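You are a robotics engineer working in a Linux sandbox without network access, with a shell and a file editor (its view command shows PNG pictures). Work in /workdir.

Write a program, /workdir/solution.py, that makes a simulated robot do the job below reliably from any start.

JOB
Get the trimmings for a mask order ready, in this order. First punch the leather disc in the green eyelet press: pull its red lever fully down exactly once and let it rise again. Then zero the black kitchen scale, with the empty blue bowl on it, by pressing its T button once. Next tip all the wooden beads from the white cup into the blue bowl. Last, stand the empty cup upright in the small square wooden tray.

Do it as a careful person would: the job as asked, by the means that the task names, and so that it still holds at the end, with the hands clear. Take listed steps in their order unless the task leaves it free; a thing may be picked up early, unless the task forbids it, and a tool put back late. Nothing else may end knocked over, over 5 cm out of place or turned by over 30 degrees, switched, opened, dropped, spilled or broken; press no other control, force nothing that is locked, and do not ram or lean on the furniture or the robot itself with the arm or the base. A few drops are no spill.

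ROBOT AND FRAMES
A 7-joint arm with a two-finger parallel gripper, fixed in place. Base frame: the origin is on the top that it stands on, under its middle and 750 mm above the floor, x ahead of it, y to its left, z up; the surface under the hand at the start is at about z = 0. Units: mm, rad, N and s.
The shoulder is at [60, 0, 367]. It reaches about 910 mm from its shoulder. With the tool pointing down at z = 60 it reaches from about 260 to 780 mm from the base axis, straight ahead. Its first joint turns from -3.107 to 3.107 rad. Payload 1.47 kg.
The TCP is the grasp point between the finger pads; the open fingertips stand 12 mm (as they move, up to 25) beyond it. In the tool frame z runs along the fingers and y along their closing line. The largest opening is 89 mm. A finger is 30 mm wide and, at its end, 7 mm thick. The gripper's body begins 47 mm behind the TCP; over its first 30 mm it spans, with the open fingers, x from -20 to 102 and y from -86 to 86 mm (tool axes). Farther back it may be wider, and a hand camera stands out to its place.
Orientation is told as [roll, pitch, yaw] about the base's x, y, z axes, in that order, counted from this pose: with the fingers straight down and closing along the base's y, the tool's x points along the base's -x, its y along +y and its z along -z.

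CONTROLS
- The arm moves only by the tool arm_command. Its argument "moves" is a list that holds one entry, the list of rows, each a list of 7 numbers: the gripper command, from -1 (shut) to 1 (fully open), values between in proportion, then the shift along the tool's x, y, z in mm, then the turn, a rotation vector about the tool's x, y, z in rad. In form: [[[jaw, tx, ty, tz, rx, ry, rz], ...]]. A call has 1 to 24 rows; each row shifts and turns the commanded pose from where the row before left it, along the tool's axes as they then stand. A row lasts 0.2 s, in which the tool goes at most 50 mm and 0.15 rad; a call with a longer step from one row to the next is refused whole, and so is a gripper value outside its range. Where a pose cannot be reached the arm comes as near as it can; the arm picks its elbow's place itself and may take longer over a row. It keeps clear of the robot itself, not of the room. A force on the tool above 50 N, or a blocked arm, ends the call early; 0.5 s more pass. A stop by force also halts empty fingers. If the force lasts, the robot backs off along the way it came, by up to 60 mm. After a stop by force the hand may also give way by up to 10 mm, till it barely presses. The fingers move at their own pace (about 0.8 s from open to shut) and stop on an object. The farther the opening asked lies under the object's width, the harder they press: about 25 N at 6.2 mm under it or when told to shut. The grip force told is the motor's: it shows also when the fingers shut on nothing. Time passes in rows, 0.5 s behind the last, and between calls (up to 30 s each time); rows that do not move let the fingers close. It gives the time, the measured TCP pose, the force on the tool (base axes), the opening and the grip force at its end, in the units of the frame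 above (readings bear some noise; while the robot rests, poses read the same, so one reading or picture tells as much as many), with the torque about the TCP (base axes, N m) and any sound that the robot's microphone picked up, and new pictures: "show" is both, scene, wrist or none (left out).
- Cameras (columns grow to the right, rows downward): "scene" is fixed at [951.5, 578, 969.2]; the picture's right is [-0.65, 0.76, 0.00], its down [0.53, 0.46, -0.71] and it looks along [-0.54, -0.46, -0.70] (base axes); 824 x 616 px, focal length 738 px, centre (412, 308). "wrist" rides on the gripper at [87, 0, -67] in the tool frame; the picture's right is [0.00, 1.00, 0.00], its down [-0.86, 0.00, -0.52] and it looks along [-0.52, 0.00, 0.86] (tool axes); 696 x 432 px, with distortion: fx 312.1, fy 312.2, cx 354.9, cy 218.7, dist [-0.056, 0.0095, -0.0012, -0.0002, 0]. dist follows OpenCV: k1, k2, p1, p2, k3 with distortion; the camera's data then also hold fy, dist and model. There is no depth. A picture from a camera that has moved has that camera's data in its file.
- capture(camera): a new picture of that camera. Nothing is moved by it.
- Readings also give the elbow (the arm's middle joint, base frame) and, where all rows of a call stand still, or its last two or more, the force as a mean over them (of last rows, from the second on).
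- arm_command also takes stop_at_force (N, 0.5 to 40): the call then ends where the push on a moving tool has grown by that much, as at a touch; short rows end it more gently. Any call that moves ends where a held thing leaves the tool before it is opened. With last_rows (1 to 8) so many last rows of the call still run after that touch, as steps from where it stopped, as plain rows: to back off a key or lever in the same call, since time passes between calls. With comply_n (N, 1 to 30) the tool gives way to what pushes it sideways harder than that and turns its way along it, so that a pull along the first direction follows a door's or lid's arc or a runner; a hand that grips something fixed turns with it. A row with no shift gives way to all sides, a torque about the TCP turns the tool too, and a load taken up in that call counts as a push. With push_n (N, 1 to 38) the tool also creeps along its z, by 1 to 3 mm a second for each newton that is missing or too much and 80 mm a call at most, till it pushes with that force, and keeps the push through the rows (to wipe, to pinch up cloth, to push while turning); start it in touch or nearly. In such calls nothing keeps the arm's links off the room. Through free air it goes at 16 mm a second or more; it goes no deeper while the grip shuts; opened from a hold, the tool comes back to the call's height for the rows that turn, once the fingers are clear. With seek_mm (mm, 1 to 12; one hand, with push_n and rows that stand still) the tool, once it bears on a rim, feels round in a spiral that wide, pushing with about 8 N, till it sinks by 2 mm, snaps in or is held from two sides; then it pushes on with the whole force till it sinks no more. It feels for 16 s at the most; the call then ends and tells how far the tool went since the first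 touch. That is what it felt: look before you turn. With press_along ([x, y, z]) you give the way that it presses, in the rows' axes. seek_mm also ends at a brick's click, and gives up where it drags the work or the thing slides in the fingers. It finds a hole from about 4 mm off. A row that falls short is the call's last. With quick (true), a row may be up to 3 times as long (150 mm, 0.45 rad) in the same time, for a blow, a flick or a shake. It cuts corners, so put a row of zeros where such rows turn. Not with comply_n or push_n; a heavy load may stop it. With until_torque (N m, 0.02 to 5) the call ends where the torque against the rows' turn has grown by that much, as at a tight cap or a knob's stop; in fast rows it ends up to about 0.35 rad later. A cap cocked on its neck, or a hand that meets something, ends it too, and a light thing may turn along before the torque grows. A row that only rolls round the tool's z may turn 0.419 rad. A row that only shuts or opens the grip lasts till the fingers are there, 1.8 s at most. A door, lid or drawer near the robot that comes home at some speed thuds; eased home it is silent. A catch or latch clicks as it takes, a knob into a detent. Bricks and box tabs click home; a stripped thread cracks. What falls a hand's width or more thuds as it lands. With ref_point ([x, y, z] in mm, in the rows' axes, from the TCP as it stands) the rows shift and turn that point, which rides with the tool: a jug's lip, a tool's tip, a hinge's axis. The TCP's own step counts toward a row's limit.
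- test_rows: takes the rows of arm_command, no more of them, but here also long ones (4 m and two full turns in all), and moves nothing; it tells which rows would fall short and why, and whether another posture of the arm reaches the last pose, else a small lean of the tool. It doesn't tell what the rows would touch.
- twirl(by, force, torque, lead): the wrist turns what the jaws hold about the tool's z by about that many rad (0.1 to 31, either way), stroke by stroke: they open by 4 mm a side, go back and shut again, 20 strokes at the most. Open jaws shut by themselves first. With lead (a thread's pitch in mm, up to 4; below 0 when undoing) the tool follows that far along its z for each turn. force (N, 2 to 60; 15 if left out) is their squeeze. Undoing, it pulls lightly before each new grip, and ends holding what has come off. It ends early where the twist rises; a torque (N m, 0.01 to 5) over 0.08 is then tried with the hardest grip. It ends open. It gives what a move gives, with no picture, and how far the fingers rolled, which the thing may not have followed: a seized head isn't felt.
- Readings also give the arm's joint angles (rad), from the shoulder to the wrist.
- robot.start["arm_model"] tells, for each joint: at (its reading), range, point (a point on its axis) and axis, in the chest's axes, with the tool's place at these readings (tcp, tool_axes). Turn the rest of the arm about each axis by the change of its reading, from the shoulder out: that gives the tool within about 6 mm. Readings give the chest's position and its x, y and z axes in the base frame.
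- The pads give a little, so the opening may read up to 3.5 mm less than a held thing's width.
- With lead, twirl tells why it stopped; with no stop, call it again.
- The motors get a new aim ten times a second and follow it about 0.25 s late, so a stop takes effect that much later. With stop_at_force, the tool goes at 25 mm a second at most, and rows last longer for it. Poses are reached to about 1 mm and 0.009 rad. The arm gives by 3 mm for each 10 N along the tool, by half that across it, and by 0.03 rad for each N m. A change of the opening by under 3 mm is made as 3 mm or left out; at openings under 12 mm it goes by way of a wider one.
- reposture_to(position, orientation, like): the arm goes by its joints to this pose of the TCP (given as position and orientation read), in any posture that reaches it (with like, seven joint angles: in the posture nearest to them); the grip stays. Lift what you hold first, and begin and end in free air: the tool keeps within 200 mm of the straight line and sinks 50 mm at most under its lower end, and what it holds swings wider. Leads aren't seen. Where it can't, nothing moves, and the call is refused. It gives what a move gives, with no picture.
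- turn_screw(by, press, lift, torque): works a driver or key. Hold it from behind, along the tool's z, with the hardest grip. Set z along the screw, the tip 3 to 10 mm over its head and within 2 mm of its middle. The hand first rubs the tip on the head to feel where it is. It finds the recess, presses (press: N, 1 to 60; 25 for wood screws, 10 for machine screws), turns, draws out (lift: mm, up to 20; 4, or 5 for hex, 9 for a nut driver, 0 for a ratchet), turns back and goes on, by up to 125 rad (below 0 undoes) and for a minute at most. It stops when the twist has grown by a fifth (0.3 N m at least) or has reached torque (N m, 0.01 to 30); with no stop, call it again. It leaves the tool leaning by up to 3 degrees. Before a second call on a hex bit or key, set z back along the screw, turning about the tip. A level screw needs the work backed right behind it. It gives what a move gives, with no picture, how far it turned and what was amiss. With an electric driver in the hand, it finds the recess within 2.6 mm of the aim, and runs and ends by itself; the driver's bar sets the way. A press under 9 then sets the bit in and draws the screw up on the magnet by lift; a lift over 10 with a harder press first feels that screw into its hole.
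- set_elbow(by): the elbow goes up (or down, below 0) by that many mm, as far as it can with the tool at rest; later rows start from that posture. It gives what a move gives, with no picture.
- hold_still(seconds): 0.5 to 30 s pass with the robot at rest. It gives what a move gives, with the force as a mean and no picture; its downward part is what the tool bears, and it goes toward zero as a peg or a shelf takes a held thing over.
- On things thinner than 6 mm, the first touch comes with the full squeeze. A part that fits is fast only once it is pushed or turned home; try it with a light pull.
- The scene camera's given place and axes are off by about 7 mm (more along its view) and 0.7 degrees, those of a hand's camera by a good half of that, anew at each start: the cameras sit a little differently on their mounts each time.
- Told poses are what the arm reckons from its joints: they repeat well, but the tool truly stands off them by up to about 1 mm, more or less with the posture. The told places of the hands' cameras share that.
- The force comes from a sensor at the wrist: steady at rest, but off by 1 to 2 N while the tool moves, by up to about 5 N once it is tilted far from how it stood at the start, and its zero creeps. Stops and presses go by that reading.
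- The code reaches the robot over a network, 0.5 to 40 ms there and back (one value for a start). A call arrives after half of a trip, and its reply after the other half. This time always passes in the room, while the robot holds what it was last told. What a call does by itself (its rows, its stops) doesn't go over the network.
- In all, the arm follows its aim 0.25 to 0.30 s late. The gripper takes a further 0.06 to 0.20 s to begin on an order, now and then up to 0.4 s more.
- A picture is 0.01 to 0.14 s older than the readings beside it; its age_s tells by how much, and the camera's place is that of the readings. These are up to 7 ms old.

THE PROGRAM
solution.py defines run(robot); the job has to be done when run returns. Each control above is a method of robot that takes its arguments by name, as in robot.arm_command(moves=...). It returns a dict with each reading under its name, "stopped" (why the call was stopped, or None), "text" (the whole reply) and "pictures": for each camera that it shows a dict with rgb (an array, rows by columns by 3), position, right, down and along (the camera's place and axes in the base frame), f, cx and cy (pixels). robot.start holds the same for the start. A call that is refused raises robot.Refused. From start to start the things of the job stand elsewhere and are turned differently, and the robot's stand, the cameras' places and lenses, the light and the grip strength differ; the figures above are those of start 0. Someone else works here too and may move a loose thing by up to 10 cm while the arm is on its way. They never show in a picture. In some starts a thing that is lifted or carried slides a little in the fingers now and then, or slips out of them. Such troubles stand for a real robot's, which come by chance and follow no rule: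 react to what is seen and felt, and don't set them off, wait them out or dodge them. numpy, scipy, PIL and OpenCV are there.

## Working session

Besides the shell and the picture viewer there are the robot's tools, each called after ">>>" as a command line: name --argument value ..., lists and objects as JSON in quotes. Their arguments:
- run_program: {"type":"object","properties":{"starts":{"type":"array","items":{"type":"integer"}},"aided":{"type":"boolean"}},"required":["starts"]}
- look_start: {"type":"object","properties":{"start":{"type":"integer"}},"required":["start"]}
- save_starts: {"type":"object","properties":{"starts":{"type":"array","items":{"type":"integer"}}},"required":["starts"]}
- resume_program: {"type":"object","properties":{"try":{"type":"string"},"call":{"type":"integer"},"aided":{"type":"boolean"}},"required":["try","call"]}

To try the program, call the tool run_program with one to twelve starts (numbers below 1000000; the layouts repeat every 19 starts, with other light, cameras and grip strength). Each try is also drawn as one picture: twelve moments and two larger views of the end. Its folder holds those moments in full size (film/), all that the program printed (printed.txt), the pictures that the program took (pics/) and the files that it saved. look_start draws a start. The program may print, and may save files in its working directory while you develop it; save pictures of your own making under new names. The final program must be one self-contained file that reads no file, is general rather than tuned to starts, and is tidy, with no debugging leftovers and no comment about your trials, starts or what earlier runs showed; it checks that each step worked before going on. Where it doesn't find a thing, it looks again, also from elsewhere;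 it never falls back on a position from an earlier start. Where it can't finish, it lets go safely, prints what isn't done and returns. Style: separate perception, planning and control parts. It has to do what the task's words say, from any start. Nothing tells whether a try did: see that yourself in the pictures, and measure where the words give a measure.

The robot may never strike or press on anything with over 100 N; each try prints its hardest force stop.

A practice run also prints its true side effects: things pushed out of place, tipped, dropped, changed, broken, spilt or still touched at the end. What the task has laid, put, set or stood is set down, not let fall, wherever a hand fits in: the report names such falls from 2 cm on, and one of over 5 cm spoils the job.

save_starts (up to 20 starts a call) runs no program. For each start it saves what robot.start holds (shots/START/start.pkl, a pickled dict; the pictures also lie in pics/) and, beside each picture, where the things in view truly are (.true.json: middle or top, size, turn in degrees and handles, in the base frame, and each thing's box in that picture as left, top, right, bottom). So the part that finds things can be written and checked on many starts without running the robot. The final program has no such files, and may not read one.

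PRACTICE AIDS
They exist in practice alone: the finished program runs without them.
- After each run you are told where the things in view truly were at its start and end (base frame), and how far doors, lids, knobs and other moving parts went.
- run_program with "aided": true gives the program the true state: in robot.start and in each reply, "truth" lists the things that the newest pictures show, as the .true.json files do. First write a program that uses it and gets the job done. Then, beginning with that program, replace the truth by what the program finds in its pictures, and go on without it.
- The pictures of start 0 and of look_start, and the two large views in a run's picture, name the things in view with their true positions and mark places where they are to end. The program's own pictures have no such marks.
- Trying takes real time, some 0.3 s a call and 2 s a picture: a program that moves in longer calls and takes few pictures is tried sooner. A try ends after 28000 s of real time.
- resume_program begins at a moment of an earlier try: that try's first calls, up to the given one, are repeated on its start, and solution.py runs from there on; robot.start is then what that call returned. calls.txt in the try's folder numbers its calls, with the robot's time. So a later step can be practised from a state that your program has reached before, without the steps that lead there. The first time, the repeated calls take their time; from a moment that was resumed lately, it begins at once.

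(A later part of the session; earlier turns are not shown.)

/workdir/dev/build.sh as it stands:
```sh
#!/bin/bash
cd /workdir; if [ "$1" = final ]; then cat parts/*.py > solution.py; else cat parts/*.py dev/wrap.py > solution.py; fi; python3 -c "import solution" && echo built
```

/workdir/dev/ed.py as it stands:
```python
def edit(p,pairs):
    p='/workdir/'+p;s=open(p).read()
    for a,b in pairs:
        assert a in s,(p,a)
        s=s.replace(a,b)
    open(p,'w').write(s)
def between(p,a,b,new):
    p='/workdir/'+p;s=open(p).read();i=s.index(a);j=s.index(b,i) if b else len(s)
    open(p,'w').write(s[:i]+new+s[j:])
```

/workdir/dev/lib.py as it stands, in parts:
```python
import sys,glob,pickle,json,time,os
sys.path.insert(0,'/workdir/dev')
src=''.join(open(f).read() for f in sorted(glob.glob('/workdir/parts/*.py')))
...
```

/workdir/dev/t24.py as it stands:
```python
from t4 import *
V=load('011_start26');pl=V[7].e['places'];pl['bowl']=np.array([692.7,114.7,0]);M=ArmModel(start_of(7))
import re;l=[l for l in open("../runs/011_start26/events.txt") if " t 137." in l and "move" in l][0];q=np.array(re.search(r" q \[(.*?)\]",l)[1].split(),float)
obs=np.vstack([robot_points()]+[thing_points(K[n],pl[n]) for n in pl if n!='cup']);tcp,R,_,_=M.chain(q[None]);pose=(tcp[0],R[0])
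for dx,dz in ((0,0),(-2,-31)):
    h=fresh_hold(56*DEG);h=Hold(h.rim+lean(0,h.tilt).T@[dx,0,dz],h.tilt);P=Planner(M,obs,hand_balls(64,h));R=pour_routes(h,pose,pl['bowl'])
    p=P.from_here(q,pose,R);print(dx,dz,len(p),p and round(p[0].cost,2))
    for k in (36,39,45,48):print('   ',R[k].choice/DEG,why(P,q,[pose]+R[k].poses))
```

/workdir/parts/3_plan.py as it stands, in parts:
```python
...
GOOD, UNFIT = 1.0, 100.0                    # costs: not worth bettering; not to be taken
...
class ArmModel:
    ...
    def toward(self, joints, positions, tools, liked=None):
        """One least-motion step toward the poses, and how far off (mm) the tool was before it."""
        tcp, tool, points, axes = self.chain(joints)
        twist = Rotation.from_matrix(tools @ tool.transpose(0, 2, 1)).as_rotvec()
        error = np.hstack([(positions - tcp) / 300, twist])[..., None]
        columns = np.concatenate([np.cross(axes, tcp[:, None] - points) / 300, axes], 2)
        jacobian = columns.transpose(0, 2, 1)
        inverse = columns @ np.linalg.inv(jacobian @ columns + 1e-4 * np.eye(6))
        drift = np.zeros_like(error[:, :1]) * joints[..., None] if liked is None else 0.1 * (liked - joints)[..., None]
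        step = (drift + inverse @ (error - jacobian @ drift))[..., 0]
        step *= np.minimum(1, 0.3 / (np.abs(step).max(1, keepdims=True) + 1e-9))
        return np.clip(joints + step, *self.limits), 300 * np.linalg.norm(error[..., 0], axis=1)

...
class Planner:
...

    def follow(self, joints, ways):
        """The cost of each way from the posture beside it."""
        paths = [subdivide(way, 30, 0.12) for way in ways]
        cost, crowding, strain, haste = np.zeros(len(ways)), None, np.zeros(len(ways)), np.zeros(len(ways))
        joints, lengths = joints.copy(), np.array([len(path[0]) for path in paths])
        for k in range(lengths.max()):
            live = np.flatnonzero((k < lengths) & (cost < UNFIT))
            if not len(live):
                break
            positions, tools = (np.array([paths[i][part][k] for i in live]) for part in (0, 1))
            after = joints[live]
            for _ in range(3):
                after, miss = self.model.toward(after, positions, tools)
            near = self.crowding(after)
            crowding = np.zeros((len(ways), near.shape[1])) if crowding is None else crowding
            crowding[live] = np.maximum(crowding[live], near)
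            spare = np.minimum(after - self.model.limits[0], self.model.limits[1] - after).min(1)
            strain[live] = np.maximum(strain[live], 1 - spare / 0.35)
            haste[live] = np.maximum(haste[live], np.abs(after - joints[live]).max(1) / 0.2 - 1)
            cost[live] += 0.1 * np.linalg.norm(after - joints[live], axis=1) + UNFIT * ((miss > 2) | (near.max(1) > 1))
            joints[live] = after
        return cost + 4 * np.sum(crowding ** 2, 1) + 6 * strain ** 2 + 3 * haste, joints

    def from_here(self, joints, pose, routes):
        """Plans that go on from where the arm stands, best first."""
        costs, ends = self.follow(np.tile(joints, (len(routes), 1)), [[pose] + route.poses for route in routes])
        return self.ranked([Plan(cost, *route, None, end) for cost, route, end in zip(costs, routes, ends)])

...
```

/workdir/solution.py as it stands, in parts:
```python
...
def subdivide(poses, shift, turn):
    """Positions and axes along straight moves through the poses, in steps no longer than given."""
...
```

```bash
cd /workdir; cat runs/014_start26/events.txt | head -8; cat dev/t4.py; cat > /tmp/e.py <<'EOF'
import sys; sys.path.insert(0,'/workdir/dev')
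from ed import *
between('parts/3_plan.py','    def follow(self, joints, ways):','    def from_here(self','''    def follow(self, joints, ways, lenient=False):
        """The cost of each way from the posture beside it, and the posture in which it ends.

        If lenient, what seems to touch at the outset is no hindrance as long as it gets no worse.
        """
        paths = [subdivide(way, 30, 0.12) for way in ways]
        joints, lengths = joints.copy(), np.array([len(path[0]) for path in paths])
        crowding = self.crowding(joints)
        allowed = np.maximum(1, lenient * (crowding + 0.1))
        cost, strain, haste = np.zeros((3, len(ways)))
        for k in range(lengths.max()):
            live = np.flatnonzero((k < lengths) & (cost < UNFIT))
            if not len(live):
                break
            positions, tools = (np.array([paths[i][part][k] for i in live]) for part in (0, 1))
            after = joints[live]
            for _ in range(3):
                after, miss = self.model.toward(after, positions, tools)
            near, step = self.crowding(after), after - joints[live]
            spare = np.minimum(after - self.model.limits[0], self.model.limits[1] - after).min(1)
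            crowding[live] = np.maximum(crowding[live], near)
            strain[live] = np.maximum(strain[live], 1 - spare / 0.35)
            haste[live] = np.maximum(haste[live], np.abs(step).max(1) / 0.2 - 1)
            cost[live] += 0.1 * np.linalg.norm(step, axis=1) + UNFIT * ((miss > 2) | (near > allowed[live]).any(1))
            joints[live] = after
        return cost + 4 * np.sum(np.minimum(crowding, 1) ** 2, 1) + 6 * strain ** 2 + 3 * haste, joints

''')
edit('parts/3_plan.py',[('''        costs, ends = self.follow(np.tile(joints, (len(routes), 1)), [[pose] + route.poses for route in routes])
''','''        ways = [[pose] + route.poses for route in routes]
        costs, ends = self.follow(np.tile(joints, (len(routes), 1)), ways, lenient=True)
'''),
('''        drift = np.zeros_like(error[:, :1]) * joints[..., None] if liked is None else 0.1 * (liked - joints)[..., None]
''','''        drift = 0.1 * ((joints if liked is None else liked) - joints)[..., None]
''')])
EOF
python3 /tmp/e.py; dev/build.sh; tail -6 runs/014_start26/solution.py >> solution.py; tail -7 solution.py; cd dev; python3 t24.py
```

```text
  view 0 look<look
  hold (array([  0.04,  -1.62, -10.98]), 56.0)
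  plan from_here<from_here<approach_bowl 0 of 54 None
SETBACK no clear way to pour
Traceback (most recent call last):
  File "solution.py", line 1599, in run
    try:_run(robot)
        ~~~~^^^^^^^
from lib import *
K={k.name:k for k in(PRESS,BOWL,CUP,TRAY,DISPLAY)}
def why(P,q,way):
    ps,Rs=subdivide(way,30,.12);q=q[None].copy();worst=(0,0,0)
    for k,(p,R) in enumerate(zip(ps,Rs)):
        for _ in range(3):q,m=P.model.toward(q,p[None],R[None])
        c=P.crowding(q)[0]
        if c.max()>worst[0]:worst=(round(c.max(),2),int(c.argmax()),k)
        if m[0]>2 or c.max()>1:return f'fail {k}/{len(ps)} miss {m[0]:.1f} worst {worst} q {q[0]}'
    return f'ok worst {worst} q {q[0]}'
if __name__=='__main__':
    s=int(sys.argv[1]);st=start_of(s);M=ArmModel(st);T=truth_of(s)
    def obs(*but): return np.vstack([robot_points()]+[thing_points(K[n],T[n]) for n in T if n not in but])
    for tilt in (48,56):
      h=fresh_hold(tilt*DEG);P=Planner(M,obs('cup'),hand_balls(64,h));print(len(P.hand));b=T['bowl']
      for side,f,se in product((-1,1),(35,70),(85,110,135,160)):
        az=bearing(b)+side*np.array([f,se])*DEG
        way=[pour_pose(h,b,az,0)]+pour_arc(h,b,az,0,132*DEG,12*DEG)
        q,_=M.postures(way[:1],(0,),(0,))
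        print(tilt,side*f,side*se,why(P,q[0],way) if len(q) else 'noik')
built
    _pk.dump(dict(views=_LOG,clutter=_J[0].clutter),open('log.pkl','wb'));open('events.txt','w').write('\n'.join(_EV)+'\n')
def _run(robot):
    job=Job(robot);arm=job.arm;arm.opening=0;job.regrips=9
    arm.mount=np.array(MOUNT);job.places={PRESS:np.array([375.4,402.7,-45*DEG]),BOWL:np.array([692.7,114.7,0]),DISPLAY:np.array([731.5,87,-45*DEG]),CUP:np.array([239,270,0.]),TRAY:np.array([612,-225,-58*DEG])}
    job.hold=fresh_hold(56*DEG);job.look()
    az=job.approach_bowl();print(job.empty_cup(az));arm.go(pour_arc(job.hold,job.places[BOWL],az,45*DEG,0),GENTLE);job.stand_cup();job.let_go()
MOUNT= [-2.7158702993152013, 2.825654454466373, -2.3396352571657784, -0.33745413354946824, 0.1816145271501786, -2.858735559300044]
0 0 14 0.33
    [ 65.28 100.28] ok worst (0, 0, 0) q [ 0.6   1.44 -0.14  0.73 -1.03  1.68 -0.92]
    [ 65.28 130.28] ok worst (0, 0, 0) q [ 0.58  0.97 -0.09  1.59 -1.54  1.21 -0.6 ]
    [ 95.28 100.28] ok worst (0, 0, 0) q [ 0.58  1.44 -0.08  0.72 -1.08  1.7  -0.92]
    [ 95.28 130.28] ok worst (0, 0, 0) q [ 0.54  0.97 -0.04  1.59 -1.57  1.24 -0.6 ]
-2 -31 17 0.4
    [ 65.28 100.28] ok worst (np.float64(0.1), 40, 35) q [ 0.62  1.55 -0.12  0.53 -1.03  1.76 -0.98]
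    [ 65.28 130.28] ok worst (np.float64(0.05), 16, 38) q [ 0.58  0.97 -0.03  1.61 -1.54  1.27 -0.59]
    [ 95.28 100.28] ok worst (np.float64(0.06), 16, 27) q [ 0.6   1.55 -0.07  0.53 -1.08  1.77 -0.98]
    [ 95.28 130.28] ok worst (np.float64(0.05), 16, 31) q [ 0.54  0.97  0.02  1.61 -1.57  1.3  -0.59]
```

>>> resume_program --try "011_start26" --call 70

```text
start 26: the program ran to its end; ended at 196 s after 36 calls; force stops 0; side effects: bead bowl was pushed out of place; picture: runs/015_start26/film.png
truly, at the start (base frame, mm): press lever middle [386.0, 392.0, 224.0], turned to -0.0 degrees (shut 0.0, open 65.0); kitchen scale tare button middle [771.0, 127.0, 19.0], slid to -0.0 (shut 0.0, open 2.0); bead cup middle [238.0, 269.0, 30.0], turned 163.0 degrees; sorting bowl middle [659.0, 161.0, 41.0], turned 45.0 degrees; wooden tray top [612.0, -225.0, 4.0], turned -58.0 degrees
truly, at the end (base frame, mm): press lever middle [386.0, 392.0, 224.0], turned to -0.0 degrees (shut 0.0, open 65.0); kitchen scale tare button middle [771.0, 127.0, 19.0], slid to -0.0 (shut 0.0, open 2.0); bead cup middle [615.0, -223.0, 34.0], turned 42.0 degrees; sorting bowl middle [689.0, 115.0, 41.0], turned 63.0 degrees; wooden tray top [612.0, -225.0, 4.0], turned -58.0 degrees
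truly, parts that move: press lever turns from 0 (shut) to 65 (open) degrees: -0 at the start, -0 to -0 on the way, -0 at the end; kitchen scale tare button slides from 0 (shut) to 2 (open) mm: -0 at the start, -0 to -0 on the way, -0 at the end; zero key slides from 0 (shut) to 2 (open) mm: -0 at the start, -0 to -0 on the way, -0 at the end; press ram slides from 0 (shut) to 24 (open) mm: -0 at the start, -0 to -0 on the way, -0 at the end; count key slides from 0 (shut) to 2 (open) mm: -0 at the start, -0 to -0 on the way, -0 at the end
True
```

```bash
cd /workdir; cut -c1-230 runs/015_start26/events.txt; grep -n "note bowl" runs/01[01]_start*/events.txt | awk -F: '{print $1,$3}' | sed 's/runs.//;s/.events.txt//;s/note bowl//' | awk '{k=$1; $1=""; a[k]=a[k] $0} END{for(k in a) print k, a[k]}' | sed 's/ *-\?[0-9.]* *\]/]/g' | cut -c1-220 | sort
```

```text
  view 0 look<look
  hold (array([  0.02,  -1.58, -10.97]), 56.0)
  plan from_here<from_here<approach_bowl 17 of 54 (np.float64(0.39), array([ 95.28, 100.28]), None, array([ 0.6 ,  1.52, -0.07,  0.58, -1.08,  1.76, -0.96]))
  move go<approach_bowl t 139.3 p [664.4 116.7 191. ] q [-0.71  1.16  0.96  1.36  0.1   1.17 -1.85] F [-0.5, -0.4, -1.5] w 64.1   
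  view 1 look<look<check_grip<approach_bowl
  hold (array([ -0.1 ,  -1.52, -10.64]), 56.0)
  move go<approach_bowl t 140.7 p [696.3  71.8 190.4] q [-0.7   1.21  0.93  1.21  0.1   1.22 -1.83] F [-0.5, -0.2, -1.4] w 64.1   
  view 2 look<look<check_grip<approach_bowl
  hold (array([-1.03, -1.44, -8.7 ]), 56.0)
  move go<aim_at_bowl<approach_bowl t 141.5 p [696.4  72.4 178.4] q [-0.69  1.23  0.92  1.21  0.1   1.21 -1.85] F [-0.5, -0.3, -1.1] w 64.1   
  move go<tip<aim_at_bowl<approach_bowl t 145.3 p [697.8  84.6 171.3] q [-0.35  0.88  0.62  1.36 -0.32  1.05 -1.5 ] F [0.1, -0.3, -1.2] w 64.1   
  view 3 look<look<tip<aim_at_bowl<approach_bowl
  hold (array([-0.43, -1.64, -8.3 ]), 56.0)
  note bowl [690.3  115.44  -0.02]
  move go<tip<aim_at_bowl<approach_bowl t 147.3 p [694.1  92.2 129.5] q [-0.17  0.89  0.48  1.4  -0.56  0.99 -1.27] F [0.0, -0.2, -0.8] w 64.1   
  view 4 look<look<tip<aim_at_bowl<approach_bowl
  hold (array([-0.2 , -1.47, -8.17]), 56.0)
  note bowl [689.97 115.74  -0.05]
  move go<tip<empty_cup t 155.3 p [689.8 112.8 113.1] q [ 0.31  1.04  0.17  1.2  -0.92  1.31 -0.9 ] F [-0.2, 0.6, -0.2] w 64.1   
  view 5 look<look<tip<empty_cup
  hold (array([  1.25,  -1.7 , -11.29]), 56.0)
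  move go<tip<empty_cup t 160.2 p [685.6 131.  119.9] q [ 0.55  1.33  0.    0.84 -1.04  1.64 -0.89] F [-0.7, 1.0, 0.6] w 64.1   
  view 6 look<look<tip<empty_cup
  hold (array([-0.82, -1.53, -9.67]), 56.0)
  move go<tip<empty_cup t 169.4 p [694.   87.3 172.3] q [-0.37  0.88  0.65  1.39 -0.33  1.04 -1.49] F [-0.1, -0.4, -0.4] w 63.6   
  view 7 look<look<tip<empty_cup
  hold (array([-0.32, -1.6 , -7.85]), 56.0)
  beads False
  move go t 173.4 p [693.4  72.9 178.2] q [-0.7   1.22  0.93  1.23  0.1   1.2  -1.85] F [-0.7, -0.3, -0.9] w 63.6   
  plan from_here<from_here<carry_to<stand<with_cup<stand_cup 10 of 72 (np.float64(0.2), np.float64(52.823763658507225), None, array([-1.34,  1.2 ,  0.83,  1.67,  0.3 ,  0.7 , -2.02]))
  move go<carry_to<stand<with_cup<stand_cup t 180.0 p [ 510.1 -359.1  187.4] q [-1.6   1.    0.85  1.55  0.26  1.15 -2.  ] F [-1.6, -0.3, 0.6] w 63.6   
  view 8 look<look<stand<with_cup<stand_cup
  hold (array([-3.7 , -1.51, -9.81]), 56.0)
  note tray [ 612.85 -225.08   -1.  ]
  move go<set_down<stand<with_cup<stand_cup t 182.4 p [ 615.2 -221.6  143.3] q [-1.38  1.05  0.89  1.73  0.33  0.76 -1.95] F [-1.8, -0.5, 0.9] w 63.6   
  view 9 look<look<set_down<stand<with_cup<stand_cup
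  hold (array([ -3.74,  -1.88, -10.24]), 56.0)
  move go<set_down<stand<with_cup<stand_cup t 184.2 p [ 615.3 -221.1  110.9] q [-1.35  1.11  0.86  1.71  0.31  0.73 -1.98] F [-1.8, -0.4, 1.1] w 63.6   
  view 10 look<look<set_down<stand<with_cup<stand_cup
  hold (array([ -3.82,  -1.67, -10.07]), 56.0)
  move touch<set_down<stand<with_cup<stand_cup t 186.9 p [ 615.2 -221.4   82.6] q [-1.33  1.18  0.84  1.67  0.3   0.71 -2.01] F [-2.0, -0.5, 1.0] w 63.6 {'stop_at_force': 4}  
  move touch<set_down<stand<with_cup<stand_cup t 189.4 p [ 614.9 -221.1   74.8] q [-1.32  1.19  0.83  1.66  0.3   0.71 -2.02] F [-1.8, -0.5, 2.3] w 63.6 {'stop_at_force': 3} STOP stopped in row 10: the force on the tool changed by
  view 11 look<look<set_down<stand<with_cup<stand_cup
  hold (array([-3.48, -2.15, -9.98]), 56.0)
  move go<set_down<stand<with_cup<stand_cup t 192.0 p [ 614.8 -221.3  145. ] q [-1.38  1.04  0.9   1.74  0.33  0.76 -1.94] F [-1.7, -0.5, 1.2] w 88.3   
  move go<stand<with_cup<stand_cup t 193.3 p [ 615.3 -221.9  215.6] q [-1.43  0.91  0.96  1.76  0.36  0.84 -1.87] F [-1.6, -0.5, 1.2] w 88.3   
  view 12 look<look<cup_in_tray<stand<with_cup<stand_cup
  note cup [ 615.26 -223.79   -0.02]
  note tray [ 612.26 -225.7    -1.  ]
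  plan from_here<from_here<rise<let_go 3 of 3 (np.float64(0.08), np.float64(0.0), None, array([-1.59,  0.54,  1.2 ,  1.49,  0.48,  1.29, -1.52]))
  move go<rise<let_go t 196.4 p [ 599.5 -216.5  499.9] q [-1.57  0.54  1.17  1.48  0.49  1.3  -1.52] F [-1.6, -0.3, 1.4] w 88.3   
010_start11  [656.66 160.83] [658.47 159.71] [696.03 126.27] [696.15 125.82]
010_start13  [ 530.39 -102.12] [ 529.21 -103.18] [ 531.13 -102.15]
010_start15  [658.75 162.83] [658.72 161.62] [659.36 161.26]
010_start3  [ 530.73 -101.38] [ 529.99 -104.51] [ 531.37 -102.54]
010_start6  [693.82 125.35] [694.04 123.94] [695.27 125.04]
010_start7  [658.75 161.02] [658.65 159.81] [660.76 161.68]
011_start11  [656.74 160.77] [658.16 159.75] [658.45 159.7] [658.55 159.71] [659.98 160.01]
011_start20  [ 530.16 -100.82] [ 529.07 -102.29] [ 529.22 -102.89] [ 501.68 -147.49] [ 502.58 -148.01]
011_start21  [658.42 162.61] [658.68 161.28] [658.52 161.04] [658.57 161.21] [659.26 161.7]
011_start22  [ 530.64 -101.51] [ 530. -102.83] [ 529.24 -103.04] [ 529.72 -102.9] [ 530.93 -102.03]
011_start23  [693.97 127.21] [694.64 125.54] [694.37 125.08] [694.81 125.1] [695.02 124.59]
011_start24  [659.28 161.65] [659.4 160.51] [658.97 160.26] [659.09 160.16] [659.83 161.68]
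011_start26  [659.12 161.99] [659.24 159.86] [658.52 160.16] [659.23 159.96] [692.7 114.72] [699.18 64.18]
011_start27  [657.33 162.08] [657.72 160.53] [657.98 160.61] [657.97 160.42] [670.43 147.8] [670.58 147.86]
011_start28  [659.4 161.85] [659.22 161.] [658.51 161.42] [659.3 160.97] [659.79 161.51]
011_start29  [659.37 164.79] [659.28 163.01] [658.8 162.59] [659.03 162.55] [659.35 161.32]
011_start31  [ 531.14 -100.46] [ 530.27 -102.57] [ 530.12 -102.4] [ 529.98 -102.64] [ 531.08 -101.59]
```

```bash
cd /workdir; cut -c1-200 runs/011_start26/events.txt | sed -n '1,95p' | grep -v repost; ls runs/011_start26 runs/011_start26/film
```

```text
  view 0 survey
  view 1 look<look<look_around<survey
  view 2 look<look<look_around<survey
  view 3 look<look<look_around<survey
  view 4 look<look<look_around<survey
  view 5 look<look<look_around<survey
  view 6 look<look<look_around<survey
  note press [375.95 403.84   5.48]
  note bowl [659.12 161.99   0.01]
  note scale's display [733.27  87.51   5.5 ]
  note cup [239.22 269.92   0.01]
  note tray [ 612.53 -223.75    0.57]
  plan from_gate<approach_lever<pull_lever 8 of 9 (np.float64(0.4), np.float64(0.0), array([ 0.54, -0.27,  0.08,  1.95,  0.34,  1.16, -0.19]), array([ 0.08,  0.84, -0.01,  1.72,  1.23,  1.67, -1.07]))
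  move go<enter<approach_lever<pull_lever t 48.5 p [401.1 328.1 437. ] q [ 0.55 -0.28  0.08  2.13  0.38  0.99 -0.24] F [-0.4, -0.7, 0.2] w 88.8   
  view 7 look<look<approach_lever<pull_lever
  lever_up True
  note press [376.24 403.23   5.48]
  move go<pull_lever t 50.5 p [410.1 369.4 345.1] q [ 0.59 -0.1   0.14  2.22  0.43  0.71 -0.27] F [-0.5, -0.5, 0.1] w 58.1   
  move go<pull_lever t 58.0 p [503.1 272.8 207.9] q [ 0.13  0.72 -0.04  1.79  1.21  1.6  -1.06] F [-1.2, -0.1, 0.5] w 34.3   
  move touch<pull_lever t 61.6 p [504.6 271.2 192.3] q [ 0.08  0.84 -0.01  1.72  1.23  1.68 -1.06] F [-1.6, -0.3, 3.0] w 35.3 {'stop_at_force': 13} STOP stopped in row 15: the force on the tool change
  move go<pull_lever t 68.5 p [412.  368.4 346.2] q [ 0.56 -0.1   0.16  2.22  0.43  0.72 -0.28] F [-0.1, -0.5, -0.1] w 34.3   
  move go<pull_lever t 71.5 p [405.  326.5 437.8] q [ 0.52 -0.27  0.11  2.12  0.39  1.   -0.26] F [-0.4, -0.2, -0.1] w 58.3   
  view 8 look<look<pull_lever
  lever_up True
  plan from_here<from_here<rise<approach_button<zero_scale 3 of 3 (np.float64(0.03), np.float64(0.0), None, array([ 0.51, -0.26,  0.1 ,  1.94,  0.36,  1.17, -0.2 ]))
  move go<rise<approach_button<zero_scale t 73.9 p [407.5 326.5 499.8] q [ 0.5  -0.25  0.1   1.93  0.36  1.17 -0.2 ] F [-0.3, -0.2, -0.1] w 88.8   
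  plan from_gate<approach_button<zero_scale 45 of 45 (np.float64(0.22), np.float64(10.085999588804258), array([ 0.05, -0.02,  0.08,  1.75,  0.03,  0.92, -0.06]), array([ 0.18,  1.02, -0.  ,  1.49,  0.
  move go<enter<approach_button<zero_scale t 80.2 p [642.8  81.  240.3] q [ 0.19  0.26 -0.04  2.18  0.12  0.21 -0.14] F [-1.0, -0.2, 1.2] w 0.0   
  move go<sight_button<approach_button<zero_scale t 81.8 p [644.   80.1 241.4] q [ 0.18  0.27 -0.04  2.18  0.12  0.21 -0.14] F [-1.2, -0.2, 1.3] w 0.0   
  view 9 look<look<sight_button<approach_button<zero_scale
  note bowl [659.24 159.86   0.04]
  button [771.46 125.68  21.  ]
  move go<sight_button<approach_button<zero_scale t 83.0 p [644.1  80.  141.5] q [ 0.12  0.5   0.04  2.18  0.17 -0.04 -0.2 ] F [-0.8, 0.3, 1.1] w 0.0   
  view 10 look<look<sight_button<approach_button<zero_scale
  note bowl [658.52 160.16   0.02]
  button [770.4  126.03  21.  ]
  move go<press_button<zero_scale t 85.7 p [773.4 125.   58.9] q [ 0.21  1.03 -0.04  1.49  0.14  0.14 -0.11] F [-1.2, -0.3, 1.1] w 0.0   
  move touch<press_button<zero_scale t 90.0 p [774.  125.   47.6] q [ 0.21  1.06 -0.04  1.47  0.14  0.13 -0.11] F [-0.8, -0.2, 3.2] w 0.0 {'stop_at_force': 6} STOP stopped in row 18: the force on the 
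  move go<press_button<zero_scale t 92.7 p [642.3  81.9 139.2] q [ 0.12  0.51  0.04  2.19  0.15 -0.05 -0.17] F [-1.1, -0.1, 1.0] w 0.0   
  view 11 look<look<shows_zero<zero_scale
  note bowl [659.23 159.96   0.02]
  reads_zero True
  grip plan (np.float64(0.48), array([165.,  56.]), array([-0.72,  0.75,  1.75,  1.73,  0.23,  1.76, -1.69]), array([-0.45,  1.17,  0.9 ,  2.2 , -0.31,  0.97, -2.15])) 3.4
  plan from_here<from_here<rise<take_cup<pour<with_cup<tip_beads 3 of 3 (np.float64(0.13), np.float64(0.0), None, array([ 0.21, -0.02, -0.07,  1.75,  0.02,  0.92, -0.05]))
  move go<rise<take_cup<pour<with_cup<tip_beads t 102.4 p [633.1  80.2 499.1] q [ 0.19 -0.02 -0.06  1.76  0.02  0.92 -0.05] F [-1.1, -0.4, 1.1] w 0.0   
  move go<enter<take_cup<pour<with_cup<tip_beads t 111.0 p [240.7 268.8 110.2] q [-0.57  1.05  1.07  2.27 -0.23  1.07 -2.11] F [1.3, 0.4, -2.1] w 81.1   
  view 12 look<look<close_on_cup<take_cup<pour<with_cup<tip_beads
  note cup [239.08 270.09   0.03]
  move go<close_on_cup<take_cup<pour<with_cup<tip_beads t 112.2 p [240.4 268.6  85.2] q [-0.53  1.09  1.    2.25 -0.27  1.03 -2.12] F [1.1, 0.5, -2.0] w 81.1   
  view 13 look<look<close_on_cup<take_cup<pour<with_cup<tip_beads
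  note cup [239.71 269.8    0.04]
  move go<close_on_cup<take_cup<pour<with_cup<tip_beads t 113.3 p [241.1 269.2  85. ] q [-0.53  1.09  1.    2.25 -0.27  1.03 -2.12] F [1.0, 0.5, -2.2] w 81.1   
  move touch<close_on_cup<take_cup<pour<with_cup<tip_beads t 115.7 p [241.1 268.6  40.3] q [-0.46  1.18  0.9   2.2  -0.32  0.98 -2.15] F [1.0, 0.7, -2.0] w 81.1 {'stop_at_force': 8}  
  view 14 look<close_on_cup<take_cup<pour<with_cup<tip_beads
  hold (array([ 1.55, -0.87, 20.01]), 56.0)
  plan from_here<from_here<approach_bowl<pour<with_cup<tip_beads 23 of 54 (np.float64(1.07), array([ 99.95, 134.95]), None, array([ 0.58,  0.92,  0.04,  1.69, -1.62,  1.29, -0.55]))
  move go<approach_bowl<pour<with_cup<tip_beads t 120.0 p [241.  268.5 145.3] q [-0.64  0.99  1.16  2.3  -0.19  1.12 -2.08] F [1.2, 0.6, -2.9] w 63.6   
  view 15 look<look<approach_bowl<pour<with_cup<tip_beads
  hold (array([ 1.55, -0.85, 20.05]), 56.0)
  move go<approach_bowl<pour<with_cup<tip_beads t 126.4 p [666.  116.2 117.5] q [-0.68  1.29  0.92  1.32  0.04  1.1  -1.91] F [-0.5, -0.3, -1.3] w 64.1   
  move go<tip<approach_bowl<pour<with_cup<tip_beads t 130.2 p [695.1 122.8 118.9] q [-0.26  1.09  0.68  1.17 -0.47  1.18 -1.99] F [0.2, 0.0, -1.2] w 64.1   
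  view 16 look<look<tip<approach_bowl<pour<with_cup<tip_beads
  hold None
  note bowl [692.7  114.72  -0.05]
  move go<approach_bowl<pour<with_cup<tip_beads t 134.9 p [664.9 116.3 116.7] q [-0.67  1.28  0.9   1.33  0.06  1.1  -1.92] F [-0.4, -0.2, -1.5] w 64.1   
  plan from_here<from_here<approach_bowl<pour<with_cup<tip_beads 14 of 54 (np.float64(0.34), array([ 95.28, 100.28]), None, array([ 0.59,  1.43, -0.11,  0.74, -1.06,  1.69, -0.91]))
  move go<approach_bowl<pour<with_cup<tip_beads t 137.3 p [663.7 117.4 144.2] q [-0.69  1.23  0.93  1.36  0.07  1.11 -1.9 ] F [-0.2, -0.2, -1.4] w 64.1   
  view 17 look<look<approach_bowl<pour<with_cup<tip_beads
  hold None
  move go<approach_bowl<pour<with_cup<tip_beads t 139.2 p [695.3  71.3 117.1] q [-0.66  1.34  0.88  1.16  0.07  1.17 -1.91] F [-0.4, -0.3, -1.3] w 64.1   
  move go<tip<approach_bowl<pour<with_cup<tip_beads t 143.0 p [701.1  64.4 119.1] q [-0.34  0.96  0.56  1.36 -0.32  0.96 -1.55] F [0.0, -0.5, -1.0] w 64.1   
  view 18 look<look<tip<approach_bowl<pour<with_cup<tip_beads
  hold None
  note bowl [699.18  64.18  -0.03]
runs/011_start26:
calls.txt
events.txt
film
film.png
log.pkl
pics
printed.txt
solution.py

runs/011_start26/film:
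00_0s.png
01_13s.png
02_25s.png
03_57s.png
04_73s.png
05_86s.png
06_93s.png
07_108s.png
08_125s.png
09_143s.png
10_164s.png
11_181s.png
```

```bash
cd /workdir; dev/build.sh
```

```text
built
```

>>> run_program --starts '[108,109,110,111,112,113,114,115,120,26]'

```text
start 108: the program ran to its end; ended at 198 s after 109 calls; force stops 0; side effects: none; picture: runs/016_start108/film.png
truly, at the start (base frame, mm): press lever middle [500.0, 254.0, 224.0], turned to -0.0 degrees (shut 0.0, open 65.0); kitchen scale tare button middle [585.0, -206.0, 19.0], slid to -0.0 (shut 0.0, open 2.0); bead cup middle [419.0, 196.0, 30.0], turned -52.0 degrees; sorting bowl middle [530.0, -102.0, 41.0], turned 0.0 degrees; wooden tray top [620.0, -317.0, 4.0], turned -43.0 degrees
truly, at the end (base frame, mm): press lever middle [500.0, 254.0, 224.0], turned to -0.0 degrees (shut 0.0, open 65.0); kitchen scale tare button middle [585.0, -206.0, 19.0], slid to -0.0 (shut 0.0, open 2.0); bead cup middle [618.0, -310.0, 34.0], turned -71.0 degrees; sorting bowl middle [530.0, -102.0, 41.0], turned 0.0 degrees; wooden tray top [620.0, -317.0, 4.0], turned -43.0 degrees
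truly, parts that move: press lever turns from 0 (shut) to 65 (open) degrees: -0 at the start, -0 to 65 on the way, -0 at the end; kitchen scale tare button slides from 0 (shut) to 2 (open) mm: -0 at the start, -0 to 1.5 on the way, -0 at the end; press ram slides from 0 (shut) to 24 (open) mm: -0 at the start, -0 to 23.5 on the way, -0 at the end; roll of sticky tape turns from 0 (shut) to 360 (open) degrees: 0 at the start, 0 to 0 on the way, 0 at the end; zero key slides from 0 (shut) to 2 (open) mm: -0 at the start, -0 to -0 on the way, -0 at the end; count key slides from 0 (shut) to 2 (open) mm: -0 at the start, -0 to -0 on the way, -0 at the end

start 109: the program ran to its end; ended at 189 s after 106 calls; force stops 0; side effects: none; picture: runs/016_start109/film.png
truly, at the start (base frame, mm): press lever middle [500.0, 254.0, 224.0], turned to -0.0 degrees (shut 0.0, open 65.0); kitchen scale tare button middle [585.0, -206.0, 19.0], slid to -0.0 (shut 0.0, open 2.0); bead cup middle [569.0, 131.0, 30.0], turned -52.0 degrees; sorting bowl middle [530.0, -102.0, 41.0], turned 0.0 degrees; wooden tray top [596.0, -439.0, 4.0], turned -178.0 degrees
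truly, at the end (base frame, mm): press lever middle [500.0, 254.0, 224.0], turned to -0.0 degrees (shut 0.0, open 65.0); kitchen scale tare button middle [585.0, -206.0, 19.0], slid to -0.0 (shut 0.0, open 2.0); bead cup middle [594.0, -436.0, 34.0], turned -165.0 degrees; sorting bowl middle [530.0, -102.0, 41.0], turned 0.0 degrees; wooden tray top [596.0, -439.0, 4.0], turned -178.0 degrees
truly, parts that move: press lever turns from 0 (shut) to 65 (open) degrees: -0 at the start, -0 to 65 on the way, -0 at the end; kitchen scale tare button slides from 0 (shut) to 2 (open) mm: -0 at the start, -0 to 1.5 on the way, -0 at the end; press ram slides from 0 (shut) to 24 (open) mm: -0 at the start, -0 to 23.5 on the way, -0 at the end; roll of sticky tape turns from 0 (shut) to 360 (open) degrees: 0 at the start, 0 to 0 on the way, 0 at the end; zero key slides from 0 (shut) to 2 (open) mm: -0 at the start, -0 to -0 on the way, -0 at the end; count key slides from 0 (shut) to 2 (open) mm: -0 at the start, -0 to -0 on the way, -0 at the end

start 110: the program ran to its end; ended at 193 s after 104 calls; force stops 0; side effects: none; picture: runs/016_start110/film.png
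truly, at the start (base frame, mm): press lever middle [386.0, 392.0, 224.0], turned to -0.0 degrees (shut 0.0, open 65.0); kitchen scale tare button middle [771.0, 126.0, 19.0], slid to -0.0 (shut 0.0, open 2.0); bead cup middle [506.0, 343.0, 30.0], turned 7.0 degrees; sorting bowl middle [659.0, 161.0, 41.0], turned 45.0 degrees; wooden tray top [679.0, -223.0, 4.0], turned 112.0 degrees
truly, at the end (base frame, mm): press lever middle [386.0, 392.0, 224.0], turned to -0.0 degrees (shut 0.0, open 65.0); kitchen scale tare button middle [771.0, 126.0, 19.0], slid to -0.0 (shut 0.0, open 2.0); bead cup middle [682.0, -222.0, 34.0], turned -43.0 degrees; sorting bowl middle [659.0, 161.0, 41.0], turned 45.0 degrees; wooden tray top [679.0, -223.0, 4.0], turned 112.0 degrees
truly, parts that move: press lever turns from 0 (shut) to 65 (open) degrees: -0 at the start, -0 to 65 on the way, -0 at the end; kitchen scale tare button slides from 0 (shut) to 2 (open) mm: -0 at the start, -0 to 1.4 on the way, -0 at the end; press ram slides from 0 (shut) to 24 (open) mm: -0 at the start, -0 to 23.5 on the way, -0 at the end; roll of sticky tape turns from 0 (shut) to 360 (open) degrees: 0 at the start, 0 to 0 on the way, 0 at the end; zero key slides from 0 (shut) to 2 (open) mm: -0 at the start, -0 to -0 on the way, -0 at the end; count key slides from 0 (shut) to 2 (open) mm: -0 at the start, -0 to -0 on the way, -0 at the end

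start 111: the program ran to its end; ended at 191 s after 104 calls; force stops 0; side effects: none; picture: runs/016_start111/film.png
truly, at the start (base frame, mm): press lever middle [386.0, 392.0, 224.0], turned to -0.0 degrees (shut 0.0, open 65.0); kitchen scale tare button middle [771.0, 126.0, 19.0], slid to -0.0 (shut 0.0, open 2.0); bead cup middle [482.0, 206.0, 30.0], turned 93.0 degrees; sorting bowl middle [659.0, 161.0, 41.0], turned 45.0 degrees; wooden tray top [743.0, -182.0, 4.0], turned -77.0 degrees
truly, at the end (base frame, mm): press lever middle [386.0, 392.0, 224.0], turned to -0.0 degrees (shut 0.0, open 65.0); kitchen scale tare button middle [771.0, 126.0, 19.0], slid to -0.0 (shut 0.0, open 2.0); bead cup middle [741.0, -182.0, 34.0], turned 34.0 degrees; sorting bowl middle [659.0, 161.0, 41.0], turned 45.0 degrees; wooden tray top [743.0, -182.0, 4.0], turned -77.0 degrees
truly, parts that move: press lever turns from 0 (shut) to 65 (open) degrees: -0 at the start, -0 to 65 on the way, -0 at the end; kitchen scale tare button slides from 0 (shut) to 2 (open) mm: -0 at the start, -0 to 1.4 on the way, -0 at the end; press ram slides from 0 (shut) to 24 (open) mm: -0 at the start, -0 to 23.5 on the way, -0 at the end; roll of sticky tape turns from 0 (shut) to 360 (open) degrees: 0 at the start, 0 to 0 on the way, 0 at the end; zero key slides from 0 (shut) to 2 (open) mm: -0 at the start, -0 to -0 on the way, -0 at the end; count key slides from 0 (shut) to 2 (open) mm: -0 at the start, -0 to -0 on the way, -0 at the end

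start 112: the program ran to its end; ended at 186 s after 108 calls; force stops 0; side effects: none; picture: runs/016_start112/film.png
truly, at the start (base frame, mm): press lever middle [500.0, 254.0, 224.0], turned to -0.0 degrees (shut 0.0, open 65.0); kitchen scale tare button middle [585.0, -206.0, 19.0], slid to -0.0 (shut 0.0, open 2.0); bead cup middle [421.0, 280.0, 30.0], turned 90.0 degrees; sorting bowl middle [530.0, -102.0, 41.0], turned 0.0 degrees; wooden tray top [385.0, -400.0, 4.0], turned 171.0 degrees
truly, at the end (base frame, mm): press lever middle [500.0, 254.0, 224.0], turned to -0.0 degrees (shut 0.0, open 65.0); kitchen scale tare button middle [585.0, -206.0, 19.0], slid to -0.0 (shut 0.0, open 2.0); bead cup middle [388.0, -397.0, 34.0], turned 10.0 degrees; sorting bowl middle [530.0, -102.0, 41.0], turned 0.0 degrees; wooden tray top [385.0, -400.0, 4.0], turned 171.0 degrees
truly, parts that move: press lever turns from 0 (shut) to 65 (open) degrees: -0 at the start, -0 to 65 on the way, -0 at the end; kitchen scale tare button slides from 0 (shut) to 2 (open) mm: -0 at the start, -0 to 1.5 on the way, -0 at the end; press ram slides from 0 (shut) to 24 (open) mm: -0 at the start, -0 to 23.5 on the way, -0 at the end; roll of sticky tape turns from 0 (shut) to 360 (open) degrees: 0 at the start, 0 to 0 on the way, 0 at the end; zero key slides from 0 (shut) to 2 (open) mm: -0 at the start, -0 to -0 on the way, -0 at the end; count key slides from 0 (shut) to 2 (open) mm: -0 at the start, -0 to -0 on the way, -0 at the end

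start 113: the program ran to its end; ended at 182 s after 102 calls; force stops 0; side effects: none; picture: runs/016_start113/film.png
truly, at the start (base frame, mm): press lever middle [386.0, 392.0, 224.0], turned to -0.0 degrees (shut 0.0, open 65.0); kitchen scale tare button middle [771.0, 126.0, 19.0], slid to -0.0 (shut 0.0, open 2.0); bead cup middle [276.0, 307.0, 30.0], turned 55.0 degrees; sorting bowl middle [659.0, 161.0, 41.0], turned 45.0 degrees; wooden tray top [630.0, -313.0, 4.0], turned -101.0 degrees
truly, at the end (base frame, mm): press lever middle [386.0, 392.0, 224.0], turned to -0.0 degrees (shut 0.0, open 65.0); kitchen scale tare button middle [771.0, 126.0, 19.0], slid to -0.0 (shut 0.0, open 2.0); bead cup middle [631.0, -315.0, 34.0], turned -49.0 degrees; sorting bowl middle [659.0, 161.0, 41.0], turned 45.0 degrees; wooden tray top [630.0, -313.0, 4.0], turned -101.0 degrees
truly, parts that move: press lever turns from 0 (shut) to 65 (open) degrees: -0 at the start, -0 to 65 on the way, -0 at the end; kitchen scale tare button slides from 0 (shut) to 2 (open) mm: -0 at the start, -0 to 1.5 on the way, -0 at the end; press ram slides from 0 (shut) to 24 (open) mm: -0 at the start, -0 to 23.5 on the way, -0 at the end; roll of sticky tape turns from 0 (shut) to 360 (open) degrees: 0 at the start, 0 to 0 on the way, 0 at the end; zero key slides from 0 (shut) to 2 (open) mm: -0 at the start, -0 to -0 on the way, -0 at the end; count key slides from 0 (shut) to 2 (open) mm: -0 at the start, -0 to -0 on the way, -0 at the end

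start 114: the program ran to its end; ended at 180 s after 104 calls; force stops 0; side effects: none; picture: runs/016_start114/film.png
truly, at the start (base frame, mm): press lever middle [386.0, 321.0, 224.0], turned to -0.0 degrees (shut 0.0, open 65.0); kitchen scale tare button middle [771.0, 56.0, 19.0], slid to -0.0 (shut 0.0, open 2.0); bead cup middle [347.0, 195.0, 30.0], turned 11.0 degrees; sorting bowl middle [659.0, 90.0, 41.0], turned 45.0 degrees; wooden tray top [699.0, -192.0, 4.0], turned -32.0 degrees
truly, at the end (base frame, mm): press lever middle [386.0, 321.0, 224.0], turned to -0.0 degrees (shut 0.0, open 65.0); kitchen scale tare button middle [771.0, 56.0, 19.0], slid to -0.0 (shut 0.0, open 2.0); bead cup middle [695.0, -192.0, 34.0], turned -110.0 degrees; sorting bowl middle [659.0, 90.0, 41.0], turned 45.0 degrees; wooden tray top [699.0, -192.0, 4.0], turned -32.0 degrees
truly, parts that move: press lever turns from 0 (shut) to 65 (open) degrees: -0 at the start, -0 to 65 on the way, -0 at the end; kitchen scale tare button slides from 0 (shut) to 2 (open) mm: -0 at the start, -0 to 1.5 on the way, -0 at the end; press ram slides from 0 (shut) to 24 (open) mm: -0 at the start, -0 to 23.5 on the way, -0 at the end; roll of sticky tape turns from 0 (shut) to 360 (open) degrees: 0 at the start, 0 to 0 on the way, 0 at the end; zero key slides from 0 (shut) to 2 (open) mm: -0 at the start, -0 to -0 on the way, -0 at the end; count key slides from 0 (shut) to 2 (open) mm: -0 at the start, -0 to -0 on the way, -0 at the end

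start 115: the program ran to its end; ended at 183 s after 108 calls; force stops 0; side effects: none; picture: runs/016_start115/film.png
truly, at the start (base frame, mm): press lever middle [500.0, 254.0, 224.0], turned to -0.0 degrees (shut 0.0, open 65.0); kitchen scale tare button middle [585.0, -206.0, 19.0], slid to -0.0 (shut 0.0, open 2.0); bead cup middle [376.0, 144.0, 30.0], turned 159.0 degrees; sorting bowl middle [530.0, -102.0, 41.0], turned 0.0 degrees; wooden tray top [618.0, -364.0, 4.0], turned -114.0 degrees
truly, at the end (base frame, mm): press lever middle [500.0, 254.0, 224.0], turned to -0.0 degrees (shut 0.0, open 65.0); kitchen scale tare button middle [585.0, -206.0, 19.0], slid to -0.0 (shut 0.0, open 2.0); bead cup middle [616.0, -362.0, 34.0], turned 81.0 degrees; sorting bowl middle [530.0, -102.0, 41.0], turned 0.0 degrees; wooden tray top [618.0, -364.0, 4.0], turned -114.0 degrees
truly, parts that move: press lever turns from 0 (shut) to 65 (open) degrees: -0 at the start, -0 to 65 on the way, -0 at the end; kitchen scale tare button slides from 0 (shut) to 2 (open) mm: -0 at the start, -0 to 1.6 on the way, -0 at the end; press ram slides from 0 (shut) to 24 (open) mm: -0 at the start, -0 to 23.5 on the way, -0 at the end; roll of sticky tape turns from 0 (shut) to 360 (open) degrees: 0 at the start, 0 to 0 on the way, 0 at the end; zero key slides from 0 (shut) to 2 (open) mm: -0 at the start, -0 to -0 on the way, -0 at the end; count key slides from 0 (shut) to 2 (open) mm: -0 at the start, -0 to -0 on the way, -0 at the end

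start 120: the program ran to its end; ended at 227 s after 123 calls; force stops 0; side effects: none; picture: runs/016_start120/film.png
truly, at the start (base frame, mm): press lever middle [421.0, 357.0, 224.0], turned to -0.0 degrees (shut 0.0, open 65.0); kitchen scale tare button middle [807.0, 91.0, 19.0], slid to -0.0 (shut 0.0, open 2.0); bead cup middle [316.0, 260.0, 30.0], turned -150.0 degrees; sorting bowl middle [694.0, 126.0, 41.0], turned 45.0 degrees; wooden tray top [899.0, -25.0, 4.0], turned -54.0 degrees
truly, at the end (base frame, mm): press lever middle [421.0, 357.0, 224.0], turned to -0.0 degrees (shut 0.0, open 65.0); kitchen scale tare button middle [807.0, 91.0, 19.0], slid to -0.0 (shut 0.0, open 2.0); bead cup middle [892.0, -23.0, 34.0], turned 72.0 degrees; sorting bowl middle [724.0, 91.0, 41.0], turned 43.0 degrees; wooden tray top [899.0, -25.0, 4.0], turned -54.0 degrees
truly, parts that move: press lever turns from 0 (shut) to 65 (open) degrees: -0 at the start, -0 to 65 on the way, -0 at the end; kitchen scale tare button slides from 0 (shut) to 2 (open) mm: -0 at the start, -0 to 1.4 on the way, -0 at the end; press ram slides from 0 (shut) to 24 (open) mm: -0 at the start, -0 to 23.5 on the way, -0 at the end; roll of sticky tape turns from 0 (shut) to 360 (open) degrees: 0 at the start, 0 to 0 on the way, 0 at the end; zero key slides from 0 (shut) to 2 (open) mm: -0 at the start, -0 to -0 on the way, -0 at the end; count key slides from 0 (shut) to 2 (open) mm: -0 at the start, -0 to -0 on the way, -0 at the end

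start 26: the program ran to its end; ended at 258 s after 153 calls; force stops 0; side effects: none; picture: runs/016_start26/film.png
truly, at the start (base frame, mm): press lever middle [386.0, 392.0, 224.0], turned to -0.0 degrees (shut 0.0, open 65.0); kitchen scale tare button middle [771.0, 127.0, 19.0], slid to -0.0 (shut 0.0, open 2.0); bead cup middle [238.0, 269.0, 30.0], turned 163.0 degrees; sorting bowl middle [659.0, 161.0, 41.0], turned 45.0 degrees; wooden tray top [612.0, -225.0, 4.0], turned -58.0 degrees
truly, at the end (base frame, mm): press lever middle [386.0, 392.0, 224.0], turned to -0.0 degrees (shut 0.0, open 65.0); kitchen scale tare button middle [771.0, 127.0, 19.0], slid to -0.0 (shut 0.0, open 2.0); bead cup middle [613.0, -224.0, 34.0], turned 47.0 degrees; sorting bowl middle [659.0, 161.0, 41.0], turned 45.0 degrees; wooden tray top [612.0, -225.0, 4.0], turned -58.0 degrees
truly, parts that move: press lever turns from 0 (shut) to 65 (open) degrees: -0 at the start, -0 to 65 on the way, -0 at the end; kitchen scale tare button slides from 0 (shut) to 2 (open) mm: -0 at the start, -0 to 1.4 on the way, -0 at the end; press ram slides from 0 (shut) to 24 (open) mm: -0 at the start, -0 to 23.5 on the way, -0 at the end; roll of sticky tape turns from 0 (shut) to 360 (open) degrees: 0 at the start, 0 to 0 on the way, 0 at the end; zero key slides from 0 (shut) to 2 (open) mm: -0 at the start, -0 to -0 on the way, -0 at the end; count key slides from 0 (shut) to 2 (open) mm: -0 at the start, -0 to -0 on the way, -0 at the end
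Trying again: the cup slid in the fingers.
```

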